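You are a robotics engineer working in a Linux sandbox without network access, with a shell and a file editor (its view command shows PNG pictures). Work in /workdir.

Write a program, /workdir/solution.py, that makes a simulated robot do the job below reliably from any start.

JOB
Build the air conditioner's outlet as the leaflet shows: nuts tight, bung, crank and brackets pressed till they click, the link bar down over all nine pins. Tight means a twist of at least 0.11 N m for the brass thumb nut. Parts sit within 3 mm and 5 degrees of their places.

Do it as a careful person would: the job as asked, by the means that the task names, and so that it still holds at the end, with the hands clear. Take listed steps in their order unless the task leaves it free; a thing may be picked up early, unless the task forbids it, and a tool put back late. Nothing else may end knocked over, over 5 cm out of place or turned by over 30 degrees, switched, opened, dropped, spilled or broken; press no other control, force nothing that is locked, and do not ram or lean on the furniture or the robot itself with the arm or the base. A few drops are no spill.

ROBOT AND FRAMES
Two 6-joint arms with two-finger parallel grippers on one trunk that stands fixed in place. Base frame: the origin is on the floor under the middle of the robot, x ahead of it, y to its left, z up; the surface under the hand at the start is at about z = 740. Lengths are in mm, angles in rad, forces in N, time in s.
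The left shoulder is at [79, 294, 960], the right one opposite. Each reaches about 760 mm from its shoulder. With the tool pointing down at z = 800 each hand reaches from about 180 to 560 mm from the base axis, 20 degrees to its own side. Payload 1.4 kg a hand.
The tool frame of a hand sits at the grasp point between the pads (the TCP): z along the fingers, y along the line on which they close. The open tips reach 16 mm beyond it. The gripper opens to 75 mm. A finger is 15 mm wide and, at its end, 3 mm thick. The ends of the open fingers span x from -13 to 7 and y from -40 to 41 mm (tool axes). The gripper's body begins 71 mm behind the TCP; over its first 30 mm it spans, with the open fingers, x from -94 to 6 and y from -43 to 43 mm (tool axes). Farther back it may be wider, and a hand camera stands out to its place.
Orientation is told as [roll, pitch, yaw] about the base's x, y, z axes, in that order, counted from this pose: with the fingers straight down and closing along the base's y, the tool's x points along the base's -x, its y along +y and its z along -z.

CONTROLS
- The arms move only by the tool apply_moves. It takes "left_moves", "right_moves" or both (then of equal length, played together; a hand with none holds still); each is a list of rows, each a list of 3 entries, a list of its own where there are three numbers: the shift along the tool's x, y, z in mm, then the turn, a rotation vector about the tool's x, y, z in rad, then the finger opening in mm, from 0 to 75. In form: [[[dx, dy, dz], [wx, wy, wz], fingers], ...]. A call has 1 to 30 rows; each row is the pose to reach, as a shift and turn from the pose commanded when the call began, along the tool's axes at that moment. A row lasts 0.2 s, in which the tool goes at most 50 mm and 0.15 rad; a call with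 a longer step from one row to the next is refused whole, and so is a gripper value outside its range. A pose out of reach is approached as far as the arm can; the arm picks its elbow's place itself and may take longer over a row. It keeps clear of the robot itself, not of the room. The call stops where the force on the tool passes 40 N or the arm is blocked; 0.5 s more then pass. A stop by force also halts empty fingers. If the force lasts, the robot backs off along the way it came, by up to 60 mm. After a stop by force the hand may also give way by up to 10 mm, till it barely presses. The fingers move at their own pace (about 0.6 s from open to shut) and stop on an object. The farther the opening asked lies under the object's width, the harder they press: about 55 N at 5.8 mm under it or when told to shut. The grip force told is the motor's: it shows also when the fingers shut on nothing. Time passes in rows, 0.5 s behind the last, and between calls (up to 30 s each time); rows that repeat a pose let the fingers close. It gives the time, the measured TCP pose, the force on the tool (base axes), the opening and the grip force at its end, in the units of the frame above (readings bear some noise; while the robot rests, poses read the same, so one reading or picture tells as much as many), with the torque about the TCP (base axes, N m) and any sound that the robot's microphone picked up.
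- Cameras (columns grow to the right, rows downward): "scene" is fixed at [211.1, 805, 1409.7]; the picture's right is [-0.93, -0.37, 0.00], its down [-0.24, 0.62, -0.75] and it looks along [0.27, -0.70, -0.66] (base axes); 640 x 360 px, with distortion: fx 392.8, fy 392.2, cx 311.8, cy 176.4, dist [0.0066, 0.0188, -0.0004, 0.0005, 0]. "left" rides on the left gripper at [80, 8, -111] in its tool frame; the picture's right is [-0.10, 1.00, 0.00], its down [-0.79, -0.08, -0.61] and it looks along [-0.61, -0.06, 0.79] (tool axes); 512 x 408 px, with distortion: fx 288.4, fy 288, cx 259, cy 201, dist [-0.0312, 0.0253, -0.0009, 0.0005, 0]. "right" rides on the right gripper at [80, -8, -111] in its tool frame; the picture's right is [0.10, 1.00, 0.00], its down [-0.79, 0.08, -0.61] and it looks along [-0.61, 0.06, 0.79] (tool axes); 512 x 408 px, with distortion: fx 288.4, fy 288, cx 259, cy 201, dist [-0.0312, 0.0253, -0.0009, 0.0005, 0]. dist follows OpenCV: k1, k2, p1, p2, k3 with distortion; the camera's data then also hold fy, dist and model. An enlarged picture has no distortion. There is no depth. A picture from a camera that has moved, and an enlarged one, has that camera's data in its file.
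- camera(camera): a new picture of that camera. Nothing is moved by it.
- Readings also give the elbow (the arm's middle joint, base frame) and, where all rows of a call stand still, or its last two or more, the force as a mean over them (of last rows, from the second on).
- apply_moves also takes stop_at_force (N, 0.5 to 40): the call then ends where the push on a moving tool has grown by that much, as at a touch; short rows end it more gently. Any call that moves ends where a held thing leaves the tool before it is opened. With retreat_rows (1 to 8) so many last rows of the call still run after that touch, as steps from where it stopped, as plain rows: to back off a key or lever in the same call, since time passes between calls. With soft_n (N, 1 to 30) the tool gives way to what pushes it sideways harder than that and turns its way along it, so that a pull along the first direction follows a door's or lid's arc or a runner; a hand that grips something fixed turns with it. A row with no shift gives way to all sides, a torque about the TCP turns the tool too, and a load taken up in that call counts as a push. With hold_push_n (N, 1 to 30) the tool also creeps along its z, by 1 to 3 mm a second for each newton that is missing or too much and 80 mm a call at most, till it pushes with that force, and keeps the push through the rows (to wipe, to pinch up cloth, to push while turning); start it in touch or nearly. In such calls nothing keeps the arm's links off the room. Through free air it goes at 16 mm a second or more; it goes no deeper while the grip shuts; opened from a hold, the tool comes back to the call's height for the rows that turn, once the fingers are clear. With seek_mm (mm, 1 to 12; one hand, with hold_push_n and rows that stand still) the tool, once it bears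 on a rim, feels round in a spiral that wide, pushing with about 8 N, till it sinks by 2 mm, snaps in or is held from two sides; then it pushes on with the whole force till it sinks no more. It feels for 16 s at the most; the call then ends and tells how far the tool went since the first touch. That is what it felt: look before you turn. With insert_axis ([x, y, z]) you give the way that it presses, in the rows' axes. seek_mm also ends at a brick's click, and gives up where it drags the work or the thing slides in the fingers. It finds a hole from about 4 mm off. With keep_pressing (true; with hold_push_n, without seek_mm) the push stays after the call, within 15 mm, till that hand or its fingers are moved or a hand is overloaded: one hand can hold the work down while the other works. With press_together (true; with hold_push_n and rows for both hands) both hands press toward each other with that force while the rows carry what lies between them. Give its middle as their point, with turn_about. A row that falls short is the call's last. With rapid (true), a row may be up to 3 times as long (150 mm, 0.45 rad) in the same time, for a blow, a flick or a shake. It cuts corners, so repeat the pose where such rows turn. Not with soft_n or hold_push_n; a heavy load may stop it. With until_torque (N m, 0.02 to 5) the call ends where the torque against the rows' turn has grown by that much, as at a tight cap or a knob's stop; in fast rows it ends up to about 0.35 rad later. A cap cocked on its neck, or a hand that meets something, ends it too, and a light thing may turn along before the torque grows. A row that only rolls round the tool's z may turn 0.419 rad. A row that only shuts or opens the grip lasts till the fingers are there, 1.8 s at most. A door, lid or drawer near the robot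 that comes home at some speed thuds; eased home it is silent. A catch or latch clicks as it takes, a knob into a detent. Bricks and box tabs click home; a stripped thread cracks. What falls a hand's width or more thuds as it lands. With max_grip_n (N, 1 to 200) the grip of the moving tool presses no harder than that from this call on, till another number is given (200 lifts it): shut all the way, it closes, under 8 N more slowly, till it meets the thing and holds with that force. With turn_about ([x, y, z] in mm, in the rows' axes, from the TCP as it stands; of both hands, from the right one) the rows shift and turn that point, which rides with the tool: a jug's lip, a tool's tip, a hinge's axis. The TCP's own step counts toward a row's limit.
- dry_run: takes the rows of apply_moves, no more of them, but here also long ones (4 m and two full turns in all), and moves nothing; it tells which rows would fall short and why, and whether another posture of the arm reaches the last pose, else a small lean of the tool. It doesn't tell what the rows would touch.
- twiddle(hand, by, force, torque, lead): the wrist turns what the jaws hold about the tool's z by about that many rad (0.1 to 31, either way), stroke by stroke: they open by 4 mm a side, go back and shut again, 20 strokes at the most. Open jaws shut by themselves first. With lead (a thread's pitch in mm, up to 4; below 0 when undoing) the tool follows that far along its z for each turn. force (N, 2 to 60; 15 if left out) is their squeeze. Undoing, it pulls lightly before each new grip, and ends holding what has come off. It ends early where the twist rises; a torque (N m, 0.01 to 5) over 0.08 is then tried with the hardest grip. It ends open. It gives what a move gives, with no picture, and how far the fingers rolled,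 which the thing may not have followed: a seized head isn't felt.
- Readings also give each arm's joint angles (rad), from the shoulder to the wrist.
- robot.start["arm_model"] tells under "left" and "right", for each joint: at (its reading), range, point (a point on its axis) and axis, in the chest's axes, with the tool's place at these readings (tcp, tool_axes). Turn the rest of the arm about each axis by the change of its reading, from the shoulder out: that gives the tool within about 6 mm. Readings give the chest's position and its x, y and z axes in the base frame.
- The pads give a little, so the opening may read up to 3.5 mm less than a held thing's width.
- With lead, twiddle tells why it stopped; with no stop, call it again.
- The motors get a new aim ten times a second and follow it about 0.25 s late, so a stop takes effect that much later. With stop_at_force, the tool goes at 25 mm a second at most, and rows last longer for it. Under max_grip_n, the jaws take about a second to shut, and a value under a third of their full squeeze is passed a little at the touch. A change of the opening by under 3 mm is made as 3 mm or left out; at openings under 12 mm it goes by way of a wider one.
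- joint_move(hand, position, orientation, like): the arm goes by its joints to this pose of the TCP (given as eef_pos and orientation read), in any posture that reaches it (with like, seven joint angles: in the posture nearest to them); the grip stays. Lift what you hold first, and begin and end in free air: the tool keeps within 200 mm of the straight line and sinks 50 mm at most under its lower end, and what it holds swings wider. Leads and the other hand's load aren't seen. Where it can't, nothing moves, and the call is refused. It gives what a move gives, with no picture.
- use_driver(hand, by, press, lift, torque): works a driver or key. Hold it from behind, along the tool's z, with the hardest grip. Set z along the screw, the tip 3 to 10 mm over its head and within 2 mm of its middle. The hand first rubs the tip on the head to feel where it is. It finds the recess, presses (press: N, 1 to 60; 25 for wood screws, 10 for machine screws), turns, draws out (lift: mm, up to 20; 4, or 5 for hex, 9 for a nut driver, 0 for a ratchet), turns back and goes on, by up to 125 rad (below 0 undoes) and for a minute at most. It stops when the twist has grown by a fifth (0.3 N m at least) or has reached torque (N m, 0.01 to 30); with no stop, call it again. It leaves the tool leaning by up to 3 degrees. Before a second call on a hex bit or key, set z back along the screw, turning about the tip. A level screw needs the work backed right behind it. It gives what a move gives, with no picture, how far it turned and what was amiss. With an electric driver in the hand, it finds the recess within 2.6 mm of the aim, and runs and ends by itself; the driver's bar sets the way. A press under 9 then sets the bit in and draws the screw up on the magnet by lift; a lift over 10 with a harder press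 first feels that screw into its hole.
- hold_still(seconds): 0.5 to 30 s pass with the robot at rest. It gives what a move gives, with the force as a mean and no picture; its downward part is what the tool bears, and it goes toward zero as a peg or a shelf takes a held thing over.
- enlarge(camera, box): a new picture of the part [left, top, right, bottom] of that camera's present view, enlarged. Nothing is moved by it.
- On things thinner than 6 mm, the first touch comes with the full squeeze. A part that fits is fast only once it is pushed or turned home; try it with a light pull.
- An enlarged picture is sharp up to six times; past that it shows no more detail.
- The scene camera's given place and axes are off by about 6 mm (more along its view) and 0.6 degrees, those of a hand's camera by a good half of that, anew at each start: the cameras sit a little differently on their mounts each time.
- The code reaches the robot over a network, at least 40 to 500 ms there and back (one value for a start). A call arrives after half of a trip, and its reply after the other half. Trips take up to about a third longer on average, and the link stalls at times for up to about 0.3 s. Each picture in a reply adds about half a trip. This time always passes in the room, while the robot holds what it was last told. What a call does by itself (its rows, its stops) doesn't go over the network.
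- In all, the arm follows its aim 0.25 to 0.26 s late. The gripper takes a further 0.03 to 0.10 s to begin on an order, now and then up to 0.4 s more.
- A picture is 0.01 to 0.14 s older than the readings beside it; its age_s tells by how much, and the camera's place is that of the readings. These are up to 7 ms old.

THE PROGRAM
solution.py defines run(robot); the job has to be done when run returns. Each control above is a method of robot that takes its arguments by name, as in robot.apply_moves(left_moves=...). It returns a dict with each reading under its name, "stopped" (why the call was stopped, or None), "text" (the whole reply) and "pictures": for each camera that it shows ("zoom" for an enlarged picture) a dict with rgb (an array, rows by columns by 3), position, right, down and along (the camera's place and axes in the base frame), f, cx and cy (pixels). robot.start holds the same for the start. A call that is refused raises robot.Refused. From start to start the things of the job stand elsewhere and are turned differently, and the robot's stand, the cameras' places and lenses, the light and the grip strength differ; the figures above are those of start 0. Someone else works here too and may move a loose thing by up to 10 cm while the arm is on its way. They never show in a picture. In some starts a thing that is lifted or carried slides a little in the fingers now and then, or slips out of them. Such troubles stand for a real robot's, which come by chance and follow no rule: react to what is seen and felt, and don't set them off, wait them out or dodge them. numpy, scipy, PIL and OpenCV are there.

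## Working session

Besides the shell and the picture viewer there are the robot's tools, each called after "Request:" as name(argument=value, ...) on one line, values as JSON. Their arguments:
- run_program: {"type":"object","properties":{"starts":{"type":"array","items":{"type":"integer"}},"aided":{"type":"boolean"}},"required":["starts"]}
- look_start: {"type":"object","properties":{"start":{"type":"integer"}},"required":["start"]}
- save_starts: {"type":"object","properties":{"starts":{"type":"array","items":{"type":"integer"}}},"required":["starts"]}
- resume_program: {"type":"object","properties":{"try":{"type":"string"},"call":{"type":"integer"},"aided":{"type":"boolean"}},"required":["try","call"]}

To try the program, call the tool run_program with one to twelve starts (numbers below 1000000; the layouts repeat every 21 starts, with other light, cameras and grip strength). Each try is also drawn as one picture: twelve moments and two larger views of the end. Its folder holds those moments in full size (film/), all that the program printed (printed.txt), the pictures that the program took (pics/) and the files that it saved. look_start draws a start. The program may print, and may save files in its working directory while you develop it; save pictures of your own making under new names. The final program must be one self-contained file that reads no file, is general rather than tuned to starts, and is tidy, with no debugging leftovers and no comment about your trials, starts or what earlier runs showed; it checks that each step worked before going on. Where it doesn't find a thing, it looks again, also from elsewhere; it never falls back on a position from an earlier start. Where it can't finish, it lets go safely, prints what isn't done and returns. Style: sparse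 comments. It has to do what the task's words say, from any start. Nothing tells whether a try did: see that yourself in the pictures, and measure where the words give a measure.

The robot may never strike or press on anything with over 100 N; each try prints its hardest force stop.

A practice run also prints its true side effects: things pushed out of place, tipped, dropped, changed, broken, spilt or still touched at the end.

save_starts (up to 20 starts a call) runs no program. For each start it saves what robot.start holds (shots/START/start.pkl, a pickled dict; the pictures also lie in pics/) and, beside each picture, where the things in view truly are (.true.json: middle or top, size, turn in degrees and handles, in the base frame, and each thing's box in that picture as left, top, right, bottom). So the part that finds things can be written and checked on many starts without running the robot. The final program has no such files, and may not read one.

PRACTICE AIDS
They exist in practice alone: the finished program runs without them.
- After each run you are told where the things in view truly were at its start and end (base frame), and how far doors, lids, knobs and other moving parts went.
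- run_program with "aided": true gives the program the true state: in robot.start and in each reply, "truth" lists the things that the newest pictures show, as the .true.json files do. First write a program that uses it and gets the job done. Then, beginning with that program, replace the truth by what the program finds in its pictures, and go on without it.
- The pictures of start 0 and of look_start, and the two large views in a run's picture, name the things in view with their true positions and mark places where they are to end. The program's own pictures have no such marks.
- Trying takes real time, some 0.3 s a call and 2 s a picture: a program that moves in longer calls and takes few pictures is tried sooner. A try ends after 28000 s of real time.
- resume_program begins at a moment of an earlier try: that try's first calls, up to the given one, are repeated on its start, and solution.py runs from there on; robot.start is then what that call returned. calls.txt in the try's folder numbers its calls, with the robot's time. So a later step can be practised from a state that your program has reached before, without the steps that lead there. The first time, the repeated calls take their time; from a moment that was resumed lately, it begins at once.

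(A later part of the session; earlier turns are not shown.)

```bash
cd /workdir && cat src/scene.py
```

```text
# ---------------------------------------------------------------- finding things

GRID_X, GRID_Y, CELL = np.arange(60, 1000, 4.0), np.arange(-720, 800, 4.0), 4.0
Blob = collections.namedtuple('Blob', 'p mm patch middle known')


def colours(view, white):
    hue, sat, val = cv2.split(cv2.cvtColor((view.img / white).astype(np.float32), cv2.COLOR_RGB2HSV))
    hue = (hue + 30) % 360 - 30
    out = np.zeros(hue.shape, np.uint8)
    out[(sat < 0.1) | (sat < 0.25) & (hue > 15) & (hue < 105)] = PALE
    out[(hue >= 105) & (hue < 180) & (sat >= 0.1) & (sat < 0.4)] = MAT
    out[(val < 0.3) & (out != MAT) | (val < 0.23)] = DARK
    out[(hue > 17) & (hue < 40) & (sat > 0.3) & (val > 0.2)] = WOOD
    for colour, lo, hi, least in ((BRASS, 34, 60, 0.6), (ORANGE, 15, 34, 0.65), (RED, -15, 15, 0.5), (BLUE, 200, 230, 0.45)):
        out[(hue >= lo) & (hue < hi) & (sat > least) & (val > 0.08)] = colour
    return out


def plan_view(views, masks, z):
    """For each cell of the plane at height z, the share of the pictures whose mask covers it."""
    pts = np.stack(np.meshgrid(GRID_X, GRID_Y, [z], indexing='ij'), -1)[:, :, 0]
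    share, weight = np.zeros((2,) + pts.shape[:2], np.float32)
    for view, mask in zip(views, masks):
        local = apply(inv(view.T), pts)
        uv = view.pixels(local)
        w = view.free(uv) * (local[..., 2] > 30) * (100 / np.linalg.norm(local, axis=2)) ** 3
        share += w * sample(mask.astype(np.float32), uv)
        weight += w
    return share / (weight + 1e-5)


def oblongs(share, length, width, most):
    """Places and headings at which an oblong of that size stands out."""
    n = int(math.hypot(length, width) / 2 / CELL) + 7
    x, y = np.meshgrid(*[np.arange(-n, n + 1) * CELL] * 2, indexing='ij')
    yaws = np.arange(0, math.pi, min(5 * DEG, width / length))
    worth = []
    for a in yaws:
        out = np.maximum(np.abs(x * math.cos(a) + y * math.sin(a)) - length / 2,
                         np.abs(y * math.cos(a) - x * math.sin(a)) - width / 2)
        inside, ring = out < 0, (out > 4) & (out < 22)
        worth.append(cv2.filter2D(share, -1, inside / inside.sum() - ring / ring.sum(), borderType=cv2.BORDER_CONSTANT))
    which, worth = np.argmax(worth, 0), np.max(worth, 0)
    peaks = np.argwhere((worth == cv2.dilate(worth, disc(12))) & (worth > 0.25))
    peaks = sorted(map(tuple, peaks), key=lambda p: -worth[p])[:most]
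    return [shift(GRID_X[i], GRID_Y[j]) @ rot_z(yaws[which[i, j]]) for i, j in peaks]


def level_pivot(kind, T):
    return pose(kind.middle, T[:3, :3].T)


class Scene:
    """What lies where, as far as the pictures have shown it."""

    def __init__(self, belief):
        self.belief, self.things, self.white, self.base = belief, [], {}, None
        self.bare, self.strange = np.zeros((2, len(GRID_X), len(GRID_Y)), bool)
        self.outline = oblong(GRID_X[0], GRID_X[-1], GRID_Y[0], GRID_Y[-1])
        self.mistaken = []

    def all(self, kind):
        return [t for t in self.things if t.kind is kind]

    def loose(self, kind):
        return [t for t in self.all(kind) if t.seat is None and not t.held]

    def forget(self, thing):
        self.belief.forget(thing)
        if thing in self.things:
            self.things.remove(thing)

    def standing(self, but=None):
        for thing in self.things:
            if thing.seat is not None and thing is not but:
                thing.T = self.base.T @ thing.seat
        return [t for t in self.things if not t.held and t is not but]

    def paint(self, view):
        if view.colours is None:
            white = self.white.get(view.hand)
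            view.colours = colours(view, np.percentile(view.img[~view.blocked], 93, axis=0) if white is None else white)
        return view.colours

    def screens(self, view, thing, T):
        """The other things that may hide some of this one."""
        found = [(BEAM, np.eye(4))] * bool(min(view.T[0, 3], T[0, 3]) < 200)
        tool = view.T @ inv(self.belief.mount(view.hand))
        ray = apply(T, thing.kind.middle) - view.T[:3, 3]
        for other in self.standing(thing) + [t for t in [view.load] if t and t.held and t is not thing]:
            To = tool @ other.T if other.held else other.T
            d = apply(To, other.kind.middle) - view.T[:3, 3]
            beside = np.linalg.norm(d - ray * np.clip(d @ ray / (ray @ ray), 0, 1))
            if beside < other.kind.radius + thing.kind.radius and other.kind is not LEAFLET:
                found.append((other.kind.shape, To))
        return found

    def see(self, view, thing, least=0.55):
        """Refines the thing's pose on this picture, if it shows there about as expected."""
        view.T = self.belief.camera(view)
        self.paint(view)
        found = self.belief.match(view, thing, () if thing.held else self.screens(view, thing, thing.T))
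        found.shown = found.amount > 8
        found.good = found.shown and found.score >= least and found.surprise < 60
        if found.good:
            self.belief.accept(view, found)
        return found

    def find_large(self, kind, views, least=0.4):
        thing = (self.all(kind) + [Thing(kind)])[0]
        masks = []
        for view in views:
            view.T = self.belief.camera(view)
            mask = (self.paint(view) == kind.colour) & self.telling(view, kind.colour)
            for other in self.standing(thing):
                if other.kind.colour == kind.colour and (other.kind is not LEAFLET or kind is not BASE):
                    mask &= ~silhouette(other.kind.shape.solids, view, other.T, 3)
            masks.append(mask)
        aloft = kind in (BAR, LOUVRE)
        rest = TABLE + 15 * aloft
        length, width = (420, 130) if kind is LEAFLET else (kind.high - kind.low)[:2]
        share = plan_view(views, masks, rest + (0 if kind is LEAFLET else min(kind.high[2], 15) / 2))
        if kind is LEAFLET:
            share = cv2.morphologyEx(share, cv2.MORPH_CLOSE, disc(4))
        places = oblongs(share, length, width, 3)
        laid = [t.T for t in self.all(BAR) + self.all(LOUVRE)]
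        if kind is RACK and laid:
            between = shift(*np.mean(laid, 0)[:2, 3]) @ rot_z(heading(laid[0]))
            places = [T for T in places if gap(T, between)[0] < 110] + [between]
        spread = (25, 25, 2, 2, 2, 4) if kind is LEAFLET else (14, 4, 5, 1.5, 1, 2) if aloft else (20, 20, 1.5, 0.5, 0.5, 4)
        best = None
        for place in places:
            for flip in range(360 // kind.turn % 2 + 1):
                T = raised(place, rest) @ rot_z(flip * math.pi) @ shift(y=-width / 2 * (kind is LEAFLET))
                shown = sorted(views, key=lambda v: -silhouette(kind.shape.solids, v, T)[~v.blocked].sum())[:2]
                candidate, agree, amount = Thing(kind), 0.0, 0.0
                with self.belief.trial():
                    self.belief.put(candidate, T, spread, T)
                    for view in shown:
                        found = self.belief.match(view, candidate, self.screens(view, thing, T))
                        agree, amount = agree + found.score * found.amount, amount + found.amount
                        if found.score > 0.5:
                            self.belief.accept(view, found)
                if agree / (amount + 10) > least:
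                    least, best = agree / (amount + 10), candidate.T
            if least > 0.8:
                break
        if best is None:
            return None
        if aloft or kind is LEAFLET:
            self.belief.put(thing, best, (6, 4, 4, 1.5, 1, 1.5), best)
        else:
            self.belief.put(thing, shift(*best[:2, 3], TABLE) @ rot_z(heading(best)), (10, 10, 0.2, 0.05, 0.05, 2))
        if thing not in self.things:
            self.things.append(thing)
        thing.worth = least
        return thing

    def beneath(self, p):
        """The things that parts can rest on, each with how far p lies within its outline."""
        boards = [t for t in self.things if t.kind in BOARDS]
        return [(t, (t.kind.high - np.abs(apply(inv(t.T), p)))[:2].min()) for t in boards]

    def floors(self, p):
        """The heights that a part near p may rest at, each with the height of the surface around it."""
        found, covered = [], False
        for thing, inside in self.beneath(p):
            x, y, _ = apply(inv(thing.T), p)
            top = TABLE + BOARDS[thing.kind]
            covered |= inside > 15
            if inside > -15:
                found.append((top, top))
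                found += [(TABLE + z, top) for hx, hy, r, z in HOLLOWS.get(thing.kind, ())
                          if math.hypot(x - hx, y - hy) < r + 14]
        return found + [(TABLE, TABLE)] * (not covered)

    def inside(self, p):
        return cv2.pointPolygonTest(np.float32(self.outline), (float(p[0]), float(p[1])), True)

    def table(self):
        cells = np.zeros(self.bare.shape, np.uint8)
        cv2.fillConvexPoly(cells, np.int32((self.outline - (GRID_X[0], GRID_Y[0])) / CELL)[:, ::-1], 1)
        return cv2.erode(cells, disc(1)) > 0

    def telling(self, view, colour):
        """The pixels at which a part of that colour would stand out."""
        mask = ~view.blocked
        if colour in (PALE, DARK):
            p = view.on_plane(np.stack(np.meshgrid(np.arange(view.w), np.arange(view.h)), -1), TABLE)
            if colour == PALE:
                mask &= sample(np.pad(self.table(), 1).astype(np.uint8), (p[..., 1::-1] - (GRID_Y[0], GRID_X[0])) / CELL + 1) > 0
            mask &= ~silhouette(BEAM.solids, view, np.eye(4), view.f[0] / 30)
        return mask

    def blobs(self, view, colour, but=None):
        """Patches of that colour, of a part's size, that no known thing accounts for."""
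        paint, known = self.paint(view), self.telling(view, colour)
        for other in self.standing(but):
            if other.kind.colour == colour:
                known &= ~silhouette(other.kind.shape.solids, view, other.T, view.f[0] / (25 if other.kind is LEAFLET else 110))
        mask = ((paint == colour) & known).astype(np.uint8)
        if colour == PALE:
            mask = cv2.morphologyEx(mask, cv2.MORPH_OPEN, disc(1 + view.f[0] / 700))
        mask = cv2.morphologyEx(mask, cv2.MORPH_CLOSE, disc(view.f[0] / 280))
        n, index, stats, middles = cv2.connectedComponentsWithStats(mask)
        found = []
        for i in np.flatnonzero(stats[1:, 4] > 20) + 1:
            p = view.on_plane(middles[i], TABLE + (35 if colour == DARK else 10))
            mm = apply(inv(view.T), p)[2] / view.f[0]
            near = mm * view.f[0] < 650 and self.inside(p) > -20 and shoulder_distance(nearest_hand(p), p) < 780
            if near and 70 < stats[i, 4] * mm * mm < 3500 and stats[i, 2:4].max() * mm < 100:
                away = cv2.distanceTransform((index != i).astype(np.uint8), cv2.DIST_L2, 3)
                ground = [MAT] + [t.kind.colour for t, inside in self.beneath(p) if inside > -40 and t.kind.colour != colour]
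                around = (away > 3) & (away < 4 + 8 / mm) & known
                if around.any() and np.isin(paint[around], ground).mean() > 0.3:
                    found.append(Blob(p, mm, index == i, middles[i], known))
        return found

    def identify(self, view, kind, blob, thing=None):
        """The pose of such a part that best explains the patch."""
        cut, uv = view.window(blob.middle, 1.5 * kind.radius / blob.mm, 56)
        target = sample(blob.patch.astype(np.float32), uv) > 0.5
        known = view.free(uv, 0) & (sample(blob.known.astype(np.float32), uv) > 0.5)

        def centre(mask):
            return np.argwhere(mask).mean(0)[::-1] if mask.any() else vec(28, 28)

        def overlap(T, surface):
            mask = silhouette(kind.shape.solids, cut, T, floor=surface) & known
            return (mask & target).sum() / max((mask | target).sum(), 1), centre(mask)

        def guess(rest, yaw, floor, surface):
            z = floor + apply(rest, kind.middle)[2]
            T = shift(*view.on_plane(blob.middle, z)[:2], floor) @ rot_z(yaw * DEG) @ rest
            T = pose(cut.on_plane(aim, z) - cut.on_plane(overlap(T, surface)[1], z)) @ T
            bonus = 0.1 * min(blob.mm + 0.2, 1) * (rest[2, 2] > 0.99 and kind not in (CRANK, BRACKET))
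            return overlap(T, surface)[0] + bonus, bonus, T, (rest, yaw, floor, surface)

        aim = centre(target)
        guesses = [guess(rest, yaw, *floor) for rest in kind.rests
                   for floor in self.floors(view.on_plane(blob.middle, TABLE + 8 + apply(rest, kind.middle)[2]))
                   for yaw in range(0, (kind.turn or 1) if abs(rest[2, 2]) > 0.99 else 360, 20)]
        guesses.sort(key=lambda g: -g[0])
        best, tried = None, []
        screens = self.screens(view, thing or Thing(kind), guesses[0][2])
        for share, bonus, T, (rest, yaw, floor, surface) in guesses:
            if share < max(0.4, guesses[0][0] - 0.2) or len(tried) == 8:
                break
            if any(np.abs(T[:3, 1:] - other[:3, 1:]).max(0) @ (1, 1, 0.15) < 0.55 for other in tried):
                continue
            tried.append(T)
            spins = kind.turn or abs(T[2, 2]) < 0.9
            T = max((guess(rest, yaw + d * bool(spins), floor, surface) for d in (0, -7, 7)), key=lambda g: g[0])[2]
            reaches = [r for r in (14, 9, 6, 4) if r < 3.5 / blob.mm] + [3, 2, 2]
            found = fit(kind.shape, [view], T, (3, 3, 1.5, 1.5, 1.5, 10 if spins else 0.1), level_pivot(kind, T), reaches,
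                        dark=kind.dark, screens=screens)
            found.worth = overlap(found.T, surface)[0] + 0.6 * found.score + bonus
            found.rest, found.floor = rest, floor
            if best is None or found.worth > best.worth:
                best = found
        return best

    def find_small(self, views, kinds=SMALL):
        """Adds the parts that are still missing."""
        for view in views:
            view.T = self.belief.camera(view)
        for colour in sorted({k.colour for k in kinds if len(self.all(k)) < k.count}):
            patches = [(view, blob) for view in views for blob in self.blobs(view, colour)]
            finds = []
            for view, blob in sorted(patches, key=lambda vb: vb[1].mm):
                if any(f.worth > 1.3 and (silhouette(k.shape.solids, view, f.T) & blob.patch).sum() > 0.3 * blob.patch.sum()
                       for k, f in finds):
                    continue
                for kind in (k for k in kinds if k.colour == colour and len(self.all(k)) < k.count):
                    found = self.identify(view, kind, blob)
                    if found and found.score > 0.5 and self.inside(found.T[:3, 3]) > -8:
                        found.worth -= 0.002 * max(gap(found.T, self.base.T)[0] - 520, 0)
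                        finds += [(kind, found)] * bool(found.worth > 0.9)
            for kind, found in sorted(finds, key=lambda kf: -kf[1].worth):
                thing = Thing(kind, found.T)
                taken = [t.middle() for t in self.standing() if t.kind in SMALL and t.kind.colour == colour]
                taken += [p for k, p in self.mistaken if k is kind and found.worth < 1.25]
                if len(self.all(kind)) < kind.count and all(np.linalg.norm((thing.middle() - p)[:2]) > 0.8 * kind.radius + 8
                                                            for p in taken):
                    thing.worth = found.worth
                    self.things.append(thing)

    def gone(self, view, thing):
        """Whether the picture shows the thing's place without it."""
        mask = silhouette(thing.kind.shape.solids, view, thing.T)
        whole, (u, v) = mask.sum(), view.project(thing.middle())
        if not (0 < u < view.w and 0 < v < view.h and whole > 40):
            return False
        mask &= ~view.blocked
        for shape, T in self.screens(view, thing, thing.T):
            if T[2, 3] + shape.corners[:, 2].max() > TABLE + 26:
                mask &= ~silhouette(shape.solids[1:] if shape is BASE.shape else shape.solids, view, T)
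        near = silhouette(thing.kind.shape.solids, view, thing.T, view.f[0] / 30 * (thing.kind in SMALL))
        return mask.sum() > 0.7 * whole and (near & (self.paint(view) == thing.kind.colour)).sum() < 0.2 * whole

    def review(self, view):
        """Brings the scene up to date with one wide picture."""
        for board in [t for t in self.things if t.kind in (BASE, VANE_BLOCK, PARTS_BLOCK)]:
            if (silhouette(board.kind.shape.solids[:1], view, board.T) & ~view.blocked).sum() > 6000:
                self.see(view, board, 0.7)
        for thing in [t for kind in SMALL for t in self.loose(kind) if self.gone(view, t)]:
            self.forget(thing)
        self.find_small([view])

    def examine(self, view, thing):
        """Finds out anew, from a close picture, how a small part lies."""
        kind = thing.kind
        blobs = [b for b in self.blobs(view, kind.colour, thing) if np.linalg.norm((b.p - thing.middle())[:2]) < kind.radius + 25]
        finds = [f for f in (self.identify(view, kind, b, thing) for b in blobs) if f and f.worth > 0.95]
        if not finds:
            return False
        found = max(finds, key=lambda f: f.worth - 0.01 * gap(f.T, thing.T)[0])
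        turn = found.T @ inv(found.rest)
        flat = shift(*turn[:2, 3], found.floor) @ rot_z(heading(turn)) @ found.rest
        stands = found.rest[2, 2] > 0.99
        spin = 0.1 if stands and not kind.turn else 4
        ways = [(flat, (4, 4, 0.4, 0.4, 0.4, spin) if stands else (4, 4, 0.7, 1.5, 1.5, spin), 0.07),
                (found.T, (4, 4, 4, 8, 8, spin), 0.0)]
        scores = []
        for T, spread, bonus in ways:
            with self.belief.trial():
                self.belief.put(thing, T, spread)
                scores.append(self.see(view, thing, 0).score + bonus)
        self.belief.put(thing, *ways[np.argmax(scores)][:2])
        thing.worth = found.worth
        return self.see(view, thing).good

    def study(self, views):
        """Makes what it can of a set of pictures."""
        for view in views:
            if self.base is None:
                self.base = self.find_large(BASE, [view], 0.75)
                if self.base:
                    self.see(view, self.base)
        if self.base is None:
            return
        plates = {v: silhouette(BASE.shape.solids[:1], v, self.base.T) for v in views}
        for view in sorted(views, key=lambda v: -plates[v].sum()):
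            view.T = self.belief.camera(view)
            plate = silhouette(BASE.shape.solids[:1], view, self.base.T) & ~view.blocked
            if plate.sum() > 2500 and self.see(view, self.base, 0.8).good and view.hand not in self.white:
                plate = silhouette(BASE.shape.solids[:1], view, self.base.T) & ~view.blocked
                self.white[view.hand] = np.percentile(view.img[plate], 70, axis=0)
            view.colours = None
        self.bare |= plan_view(views, [self.paint(v) == MAT for v in views], TABLE) > 0.6
        cells = np.argwhere(cv2.morphologyEx(self.bare.astype(np.uint8), cv2.MORPH_OPEN, disc(3)))
        if len(cells):
            self.outline = cv2.boxPoints(cv2.minAreaRect(np.float32(cells * CELL + (GRID_X[0], GRID_Y[0]))))
        for kind in (LOUVRE, BAR, VANE_BLOCK, PARTS_BLOCK, RACK, LEAFLET):
            if not self.all(kind) and self.find_large(kind, views):
                for view in views:
                    self.see(view, self.all(kind)[0], 0.7)
        covered = plan_view(views, [~np.isin(self.paint(v), (MAT, DARK, 0)) for v in views], TABLE + 8) > 0.8
        self.find_small(views)
        covered = covered.astype(np.uint8)
        for thing in self.standing():
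            cells = (apply(thing.T, thing.kind.shape.corners)[:, :2] - (GRID_X[0], GRID_Y[0])) / CELL
            hull = cv2.convexHull(np.int32(cells[:, ::-1]))
            cv2.fillConvexPoly(covered, hull, 0)
            cv2.polylines(covered, [hull], True, 0, 12)
        self.strange |= (cv2.morphologyEx(covered, cv2.MORPH_OPEN, disc(4)) > 0) & self.table()
```

```bash
cd /workdir && cat src/parts.py src/belief.py
```

```text
# ---------------------------------------------------------------- what the things look like

ACROSS = rot_z(math.pi / 2) @ rot_x(math.pi / 2)
RAIL_Y, RAIL_TOP = 13.0, 15.0
VANE_X = [-185.0 + 40 * i for i in range(8)]
STUD_X = (132.0, 184.0)
MOTOR_X = 158.0
DRAIN = (-20.0, 42.0)
SOCKETS = ((-195.0, -39.0), (195.0, -39.0))
MOTOR_HOLE = (46.0, 0.0)
BAR_HOLES = [-171.5 + 40 * i for i in range(8)] + [171.5]
VANE_NESTS = [(x, y) for x in (-120, -40, 40, 120) for y in (-22, 22)]


def base_shape():
    solids = [block(-205, 205, -63, 63.3, 3.9, 4.2), block(-205, 111.9, 2, 24, 4.2, RAIL_TOP),
              block(-205, 111.7, 60.2, 63.35, 4.2, 22.4), rod(9.1, 4.2, 13.1, DRAIN)]
    holes = [level(circle(4.3, 16, (x, RAIL_Y)), RAIL_TOP) for x in VANE_X] + [level(circle(5.2, 20, DRAIN), 13.1)]
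    for x, y in SOCKETS:
        solids.append(block(x - 9, x + 9, y - 15.9, y + 15.9, 4.2, 15, 2))
        holes.append(level(oblong(x - 4.3, x + 4.3, y - 10.3, y + 10.3), 15))
    for x in STUD_X:
        solids += [rod(5.9, 4.2, 22, (x, RAIL_Y)), turned([(2.55, 22), (2.55, 37), (2.0, 37.9)], (x, RAIL_Y))]
    return Shape(solids, holes, 2.5)


def vane_shape():
    blade = np.array([[21.4, 12.2], [21.4, 55.7], [1.9, 55.7], [-22.8, 43.7], [-24.85, 39.5], [-24.85, 19.2],
                      [-19.9, 12.2]])
    return Shape([turned([(2.6, 0), (3.73, 1.3), (3.73, 10)]), rod(9, 10, 12), moved(ACROSS, slab(blade, -1.16, 1.16)),
                  rod(4.6, 51.7, 55.8, (0, 17)), turned([(2.18, 55.8), (2.18, 64.1), (0.5, 67)], (0, 17))], step=1.2)


def crank_shape():
    return Shape([rod(6.5, 0, 35), block(-4.7, 4.7, 0, 21.6, 29.2, 34.99, 4),
                  turned([(2.2, 35), (2.2, 43), (0.6, 46)], (0, 17))], step=1)


def bracket_shape():
    tenon = [level(oblong(-2.8, 2.8, -8.8, 8.8), 0), level(oblong(-4, 4, -10, 10), 1.6),
             level(oblong(-4, 4, -10, 10), 10.3)]
    return Shape([tenon, block(-5.9, 5.9, -15, 15, 10.3, 22.8), block(-5.9, 5.9, 5.4, 15, 22.8, 35),
                  block(-5.9, 5.9, -15, -5.4, 22.8, 35)], step=1)


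def motor_shape():
    round_end, square_end = oblong(-33, 33, -6.9, 6.9, 6), oblong(-33, 33, -6.9, 6.9, 3)
    plate = np.vstack([round_end[:5], square_end[5:15], round_end[15:]])
    return Shape([rod(14.1, 0, 18.2), slab(plate, 18.2, 19.4), rod(4.4, 19.4, 20.5),
                  turned([(2.5, 20.5), (2.5, 30.4), (1.9, 31)])],
                 [level(circle(3.3, 16, (x, 0)), 19.4) for x in (-26, 26)], step=1)


def bung_shape():
    return Shape([turned([(3.6, 0), (4.6, 1), (4.6, 6.9)]), turned([(8.5, 6.9), (8.5, 17), (7.5, 18)])], step=1)


def nut_shape():
    return Shape([rod(6.2, 0, 4.6), turned([(9.9, 4.6), (9.9, 13.2), (9.1, 14)])], [level(circle(2.8, 16), 14)], step=1)


def bar_shape():
    blocks = [block(x - 11.7, x + 11.7, -6.9, 6.9, 4.9, 10.6) for x in (-111.5, -31.5, 48.5)]
    return Shape([block(-180, 180, -7, 7, 0, 4.9, 3.5)] + blocks,
                 [level(circle(2.93, 16, (x, 0)), 4.9) for x in BAR_HOLES])


def louvre_shape():
    y = np.linspace(1, -1, 9)
    section = np.vstack([np.column_stack([21 * y, 1.1 + 7.5 * (1 - y * y)]), [[-21, 0], [21, 0]]])
    return Shape([moved(ACROSS, slab(section, -186, 186)), block(186, 203, -5, 5, 0, 6), block(-203, -186, -5, 5, 0, 6)])


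def rack_shape():
    return Shape([block(-150, 150, -62, 62, 0, 7.5)] + [block(x - 2.5, x + 2.5, -60, 60, 7.5, 18) for x in (-120, 120)],
                 step=4)


def vane_block_shape():
    return Shape([block(-150, 150, -45, 45, 0, 15)], [level(circle(4.4, 16, p), 15) for p in VANE_NESTS], step=3)


def parts_block_shape():
    holes = [circle(5.5, 16, (-115, 25)), circle(14.6, 24, MOTOR_HOLE)]
    holes += [oblong(104.5, 125.5, y - 4.5, y + 4.5) for y in (-25, 25)]
    return Shape([block(-150, 150, -51.5, 51.5, 0, 15), rod(2.3, 15, 25, (-115, -25))],
                 [level(h, 15) for h in holes], step=3)


def finger_solids(opening):
    """Each finger as tip, middle and root, in the tool's axes."""
    solids = []
    for side in (1, -1):
        def ring(z, x0, x1, y0, y1):
            return level(oblong(x0, x1, *sorted(side * (opening / 2 + 0.14 + y) for y in (y0, y1))), z)
        knee, middle = ring(-11.4, -26.2, 6.8, 0, 7.5), ring(-33, -49.1, 7.3, 2.6, 16)
        solids += [[knee, ring(15, -6.3, 7, 0, 2.7), ring(16, -3.1, 5.6, 0, 2.4)], [middle, knee],
                   [ring(-54, -84, 7.5, 4, 25), middle]]
    return solids


def gripper_solids(opening):
    reach = max(opening / 2 + 28, 44)
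    return finger_solids(opening) + [block(-96, 8, -reach, reach, -72, -52), block(-96, 8, -46, 46, -92, -72)]


def leaflet_shape():
    return Shape([moved(rot_x(-29 * DEG), block(-210, 210, 0, 1, 0, 297))], step=8)


BEAM = Shape([block(-80, 165, y, y + 43, 793, 853) for y in range(-430, 430, 43)], step=500)
MAT, DARK, PALE, WOOD, BRASS, ORANGE, RED, BLUE = range(1, 9)


class Kind:
    """A sort of thing. ups are the directions in it that can point up when it is at rest, turn is the
    angle after which it looks the same (0: round), and blur and scale_blur tell how far one
    picture's fit may be off (mm and degrees; share of the distance)."""

    def __init__(self, name, shape, colour, count=1, ups=((0, 0, 1),), turn=360, dark=0,
                 blur=(0.1, 0.1, 0.1, 0.7, 0.7, 0.5), scale_blur=0.006):
        self.name, self.shape, self.colour, self.count, self.turn = name, shape, colour, count, turn
        self.blur, self.scale_blur, self.dark = vec(*blur), scale_blur, dark
        self.low, self.high = shape.corners.min(0), shape.corners.max(0)
        self.middle, self.radius = (self.low + self.high) / 2, np.linalg.norm(self.high - self.low) / 2
        self.rests = [self.set_down(pose(R=Rotation.align_vectors([UP], [unit(vec(*up))])[0].as_matrix())) for up in ups]

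    def set_down(self, R):
        """The pose with that turn in which it rests over the origin."""
        return shift(*-apply(R, self.middle)[:2], -apply(R, self.shape.corners)[:, 2].min()) @ R


LARGE = dict(blur=(0.12, 0.12, 0.12, 0.06, 0.06, 0.03), scale_blur=0.001)
LONG = dict(blur=(0.1, 0.1, 0.1, 0.15, 0.15, 0.03), scale_blur=0.001)
ROUGH = dict(blur=(0.5, 0.5, 0.5, 0.2, 0.2, 0.2))
ANY_WAY = ((0, 0, 1), (1, 0, 0), (0, 0, -1))
BASE = Kind('base', base_shape(), PALE, **LARGE)
LEAFLET = Kind('leaflet', leaflet_shape(), PALE, blur=(3, 3, 3, 1, 1, 1), scale_blur=0.02)
RACK = Kind('rack', rack_shape(), WOOD, turn=180, **ROUGH)
VANE_BLOCK = Kind('vane block', vane_block_shape(), WOOD, turn=180, blur=(0.2, 0.2, 0.2, 0.1, 0.1, 0.1), scale_blur=0.003)
PARTS_BLOCK = Kind('parts block', parts_block_shape(), WOOD, **ROUGH)
BAR = Kind('link bar', bar_shape(), BLUE, **LONG)
LOUVRE = Kind('louvre', louvre_shape(), PALE, turn=180, **LONG)
BUNG = Kind('bung', bung_shape(), RED, ups=ANY_WAY, turn=0)
MOTOR = Kind('motor', motor_shape(), PALE)
NUT = Kind('nut', nut_shape(), BRASS, 2, ANY_WAY, turn=0)
CRANK = Kind('crank', crank_shape(), ORANGE,
             ups=[(0, 0, 1)] + [(math.sin(a * DEG), math.cos(a * DEG), 0) for a in (96, -96, 60, -60, 30, -30, 0)])
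VANE = Kind('vane', vane_shape(), DARK, 8, ((0, 0, 1), (1, -0.05, 0.12), (-1, -0.05, 0.12)), dark=1)
BRACKET = Kind('bracket', bracket_shape(), PALE, 2, ANY_WAY + ((0, 1, 0),), turn=180)
SMALL = (BUNG, NUT, CRANK, BRACKET, MOTOR, VANE)
KINDS = SMALL + (BASE, LEAFLET, RACK, VANE_BLOCK, PARTS_BLOCK, BAR, LOUVRE)
BOARDS = {BASE: 4.2, RACK: 7.5, VANE_BLOCK: 15.0, PARTS_BLOCK: 15.0}
HOLLOWS = {VANE_BLOCK: [(x, y, 6, 5.0) for x, y in VANE_NESTS],
           PARTS_BLOCK: [(-115, 25, 7, 8.0), (*MOTOR_HOLE, 15, 4.0), (115, 25, 10, 4.7), (115, -25, 10, 4.7)]}


class Thing:
    def __init__(self, kind, T=None):
        self.kind, self.T, self.worth = kind, T, 0.0
        self.held = self.lodged = self.fast = False
        self.seat = None

    def middle(self):
        return apply(self.T, self.kind.middle)


# The leaflet's steps: the part, its places on the base, and how far it goes in from the first touch.
STEPS = ((BUNG, [shift(*DRAIN, 6.2)], 6.9),
         (MOTOR, [shift(MOTOR_X, RAIL_Y, 3.9)], 15.8),
         (NUT, [shift(x, RAIL_Y, 23.3) for x in STUD_X], 14.6),
         (CRANK, [shift(MOTOR_X, RAIL_Y, 25.6)], 9.3),
         (VANE, [shift(x, RAIL_Y, 5) for x in VANE_X[3::-1]], 10.0),
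         (VANE, [shift(x, RAIL_Y, 5) for x in VANE_X[:3:-1]], 10.0),
         (BAR, [shift(-13.5, RAIL_Y + 17, 60.8)], 11.2),
         (BRACKET, [shift(x, y, 4.7) for x, y in SOCKETS], 10.3),
         (LOUVRE, [shift(0, SOCKETS[0][1], 27.5)], 12.2))


# ---------------------------------------------------------------- where the hands and things truly are

LINK_MASS = (1.0, 1.0, 0.4, 0.35, 0.9)
LINK_CENTRE = ((0, 0, 132), (-50, 0, 120), (0, 0, 60), (0, 0, 20), (15, 0, 70))
JOINT_AXIS = (2, 1, 1, 1, 0, 2)


def joint_lines(hand, q):
    F = frames(hand, q)
    return F, np.array([f[:3, 3] for f in F[:6]]), np.array([f[:3, k] for f, k in zip(F, JOINT_AXIS)])


def weight_torque(hand, q):
    F, points, axes = joint_lines(hand, q)
    torque = np.zeros(6)
    for i, (mass, centre) in enumerate(zip(LINK_MASS, LINK_CENTRE)):
        arm = apply(F[i + 1], centre) - points[:i + 2]
        torque[:i + 2] += 9.81e-3 * mass * (arm[:, 0] * axes[:i + 2, 1] - arm[:, 1] * axes[:i + 2, 0])
    return torque


def about(point, x):
    """A small motion x, given in the room's axes about point."""
    return pose(point) @ exp(x) @ pose(-point)


def carried(R, origin, p):
    """How p moves with a small motion that is given in the axes R about origin."""
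    return np.block([[R, np.cross(R.T, p - origin).T], [np.zeros((3, 3)), R]])


class Belief:
    """One Kalman filter over the joints' errors, the camera mounts and the poses of the things.

    A joint's error is an offset, a sag under weight, a once-a-turn ripple and a local rest that
    fades as the arm moves on; the arm's foot may be off as well."""

    SIZE = 42
    LOCAL, ROOT, MOUNT = slice(24, 30), slice(30, 36), slice(36, 42)
    LOCAL_SPREAD = vec(0.07, 0.07, 0.09, 0.15, 0.15, 0.15) * DEG
    MEAN = np.concatenate([vec(0, 0.4, -0.3, 1, 0, 0) * DEG, vec(0, 0.02, 0.1, 0.3, 0.75, 0.2) * DEG, np.zeros(18),
                           vec(0, 0, 0.5, 0, -0.65, 0) * MM_DEG, np.zeros(6)])
    SPREAD = np.concatenate([vec(0.35, 0.2, 0.2, 2, 1.3, 2.3) * DEG, vec(0, 0.02, 0.03, 0.08, 0.2, 0.8) * DEG,
                             np.full(12, 0.12 * DEG), LOCAL_SPREAD, vec(12, 10, 2, 0.15, 0.15, 0.3) * MM_DEG,
                             vec(3.5, 2.5, 4, 0.3, 0.3, 0.3) * MM_DEG])

    def __init__(self, start):
        self.told = {hand: inv(read_pose(hand, start)) @ camera_pose(start['pictures'][hand]) for hand in SIDE}
        self.first = {hand: i * self.SIZE for i, hand in enumerate(SIDE)}
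        self.x = np.tile(self.MEAN, 2)
        self.P = np.diag(np.tile(self.SPREAD, 2) ** 2)
        self.q = {hand: read_joints(hand, start) for hand in SIDE}
        self.things = []
        for hand, q in self.q.items():
            T = forward(hand, q)
            J = self.hand_motion(hand, q, T[:3, 3])[:3]
            J[:, self.part(hand, self.MOUNT)] = 0
            S, noise = J @ self.P @ J.T, np.eye(3) * 4.0 ** 2
            self.learn(J, S + noise, T[:3, 3] - (T @ self.error(hand, q))[:3, 3], 0)

    def part(self, hand, which=slice(0, SIZE)):
        return slice(self.first[hand] + which.start, self.first[hand] + which.stop)

    def fade(self, hand, q):
        return math.exp(-np.linalg.norm(q - self.q[hand]) / 0.6)

    def terms(self, hand, q):
        return np.array([np.ones(6), weight_torque(hand, q), np.sin(q), np.cos(q), np.full(6, self.fade(hand, q))])

    def flex(self, hand):
        """How far the links bend about each joint, per N m."""
        return np.maximum(self.x[self.part(hand, slice(6, 12))], 0)

    def error(self, hand, q):
        """The true tool pose in the axes of the pose that is read."""
        x = self.x[self.part(hand)]
        dq = (self.terms(hand, q) * x[:30].reshape(5, 6)).sum(0)
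        return inv(forward(hand, q)) @ about(root(hand), x[self.ROOT]) @ forward(hand, q + dq)

    def mount(self, hand):
        return exp(self.x[self.part(hand, self.MOUNT)]) @ self.told[hand]

    def camera(self, view):
        return view.read @ self.error(view.hand, view.q) @ self.mount(view.hand)

    def move_to(self, hand, q):
        keep = self.fade(hand, q) * 0.98
        k = self.part(hand, self.LOCAL)
        self.x[k] *= keep
        self.P[k] *= keep
        self.P[:, k] *= keep
        self.P[k, k] += np.diag(self.LOCAL_SPREAD ** 2) * (1 - keep ** 2)
        self.q[hand] = q

    def slot(self, thing):
        i = 2 * self.SIZE + 6 * self.things.index(thing)
        return slice(i, i + 6)

    def put(self, thing, T, spread, axes=None):
        """Forgets what was known of the thing's pose."""
        if thing not in self.things:
            self.things.append(thing)
            self.P = np.pad(self.P, (0, 6))
        k = self.slot(thing)
        self.P[k] = 0
        self.P[:, k] = 0
        thing.T = T
        self.loosen(thing, spread, axes=axes)

    def forget(self, thing):
        if thing in self.things:
            self.P = np.delete(np.delete(self.P, self.slot(thing), 0), self.slot(thing), 1)
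            self.things.remove(thing)

    @contextlib.contextmanager
    def trial(self):
        """What is learnt meanwhile is forgotten afterwards."""
        x, P, things, poses = self.x.copy(), self.P.copy(), list(self.things), [t.T for t in self.things]
        try:
            yield
        finally:
            self.x, self.P, self.things = x, P, things
            for thing, T in zip(things, poses):
                thing.T = T

    def loosen(self, thing, spread, origin=None, axes=None):
        k = self.slot(thing)
        p = thing.T[:3, 3]
        J = carried(np.eye(3) if axes is None else axes[:3, :3], p if origin is None else origin, p)
        self.P[k, k] += J @ np.diag((np.asarray(spread) * MM_DEG) ** 2) @ J.T

    def reframe(self, thing, hand, q, tool, taken):
        """A held thing's pose is kept in the tool's axes, any other in the room's."""
        self.move_to(hand, q)
        world = thing.T if taken else tool @ thing.T
        J = self.hand_motion(hand, q, world[:3, 3])
        J[:, self.part(hand, self.MOUNT)] = 0
        k, R = self.slot(thing), np.kron(np.eye(2), tool[:3, :3])
        F = np.eye(len(self.P))
        F[k] = R.T @ (F[k] - J) if taken else R @ F[k] + J
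        self.P = F @ self.P @ F.T
        thing.T, thing.held = (inv(tool) @ world if taken else world), taken

    def hand_motion(self, hand, q, p):
        """How a point p that rides with the camera moves as each unknown changes."""
        F, points, axes = joint_lines(hand, q)
        joint = np.vstack([np.cross(axes, p - points).T, axes.T])
        J = np.zeros((6, len(self.P)))
        J[:, self.part(hand)] = np.hstack([joint * t for t in self.terms(hand, q)] +
                                          [carried(np.eye(3), root(hand), p), carried(F[6][:3, :3], F[6][:3, 3], p)])
        return J

    def learn(self, J, S, motion, cov):
        K = self.P @ J.T @ np.linalg.inv(S)
        step = K @ motion
        self.P -= K @ (S - cov) @ K.T
        self.P = (self.P + self.P.T) / 2
        self.x += step[:len(self.x)]
        for thing in self.things:
            thing.T = about(thing.T[:3, 3], step[self.slot(thing)]) @ thing.T

    def match(self, view, thing, screens=()):
        """Fits the thing in the picture; the result goes to accept if it is good."""
        if thing.held:
            view.T = self.mount(view.hand)
            J = np.zeros((6, len(self.P)))
            J[:, self.part(view.hand, self.MOUNT)] = -carried(np.eye(3), np.zeros(3), thing.T[:3, 3])
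        else:
            view.T = self.camera(view)
            J = -self.hand_motion(view.hand, view.q, thing.T[:3, 3])
        J[:, self.slot(thing)] = np.eye(6)
        ray = thing.T[:3, 3] - view.T[:3, 3]
        S = J @ self.P @ J.T + np.diag((thing.kind.blur * MM_DEG) ** 2)
        S[:3, :3] += np.outer(ray, ray) * thing.kind.scale_blur ** 2
        pivot = pose(R=thing.T[:3, :3].T)
        tint = None if view.colours is None else view.colours == thing.kind.colour
        found = locate(thing.kind.shape, view, thing.T, S, pivot, tint, dark=thing.kind.dark, screens=screens)
        found.update = J, S, log(inv(thing.T @ pivot) @ found.T @ pivot), found.cov
        found.surprise = found.update[2] @ np.linalg.solve(S, found.update[2])
        view.T = self.camera(view)
        return found

    def accept(self, view, found):
        self.learn(*found.update)
        view.T = self.camera(view)

    def match_fingers(self, hand, views):
        """Finds the camera's true mount from the fingers in its pictures."""
        J = np.zeros((6, len(self.P)))
        J[:, self.part(hand, self.MOUNT)] = -np.eye(6)
        for view in views:
            tips = Shape([s for s in finger_solids(view.opening) if s[0][0, 2] > -40], step=1.5)
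            tips.keep((tips.points[:, 2] > -28) & (np.abs(tips.points[:, 2] + 11.4) > 0.05))
            view.T = self.mount(hand)
            view.blocked[:] = False
            S = J @ self.P @ J.T + np.diag((0.08 * MM_DEG) ** 2)
            found = locate(tips, view, np.eye(4), S, np.eye(4), dark=1, outline=True)
            if found.score < 0.5:
                return False
            self.learn(J, S, log(found.T), found.cov)
        return True
```

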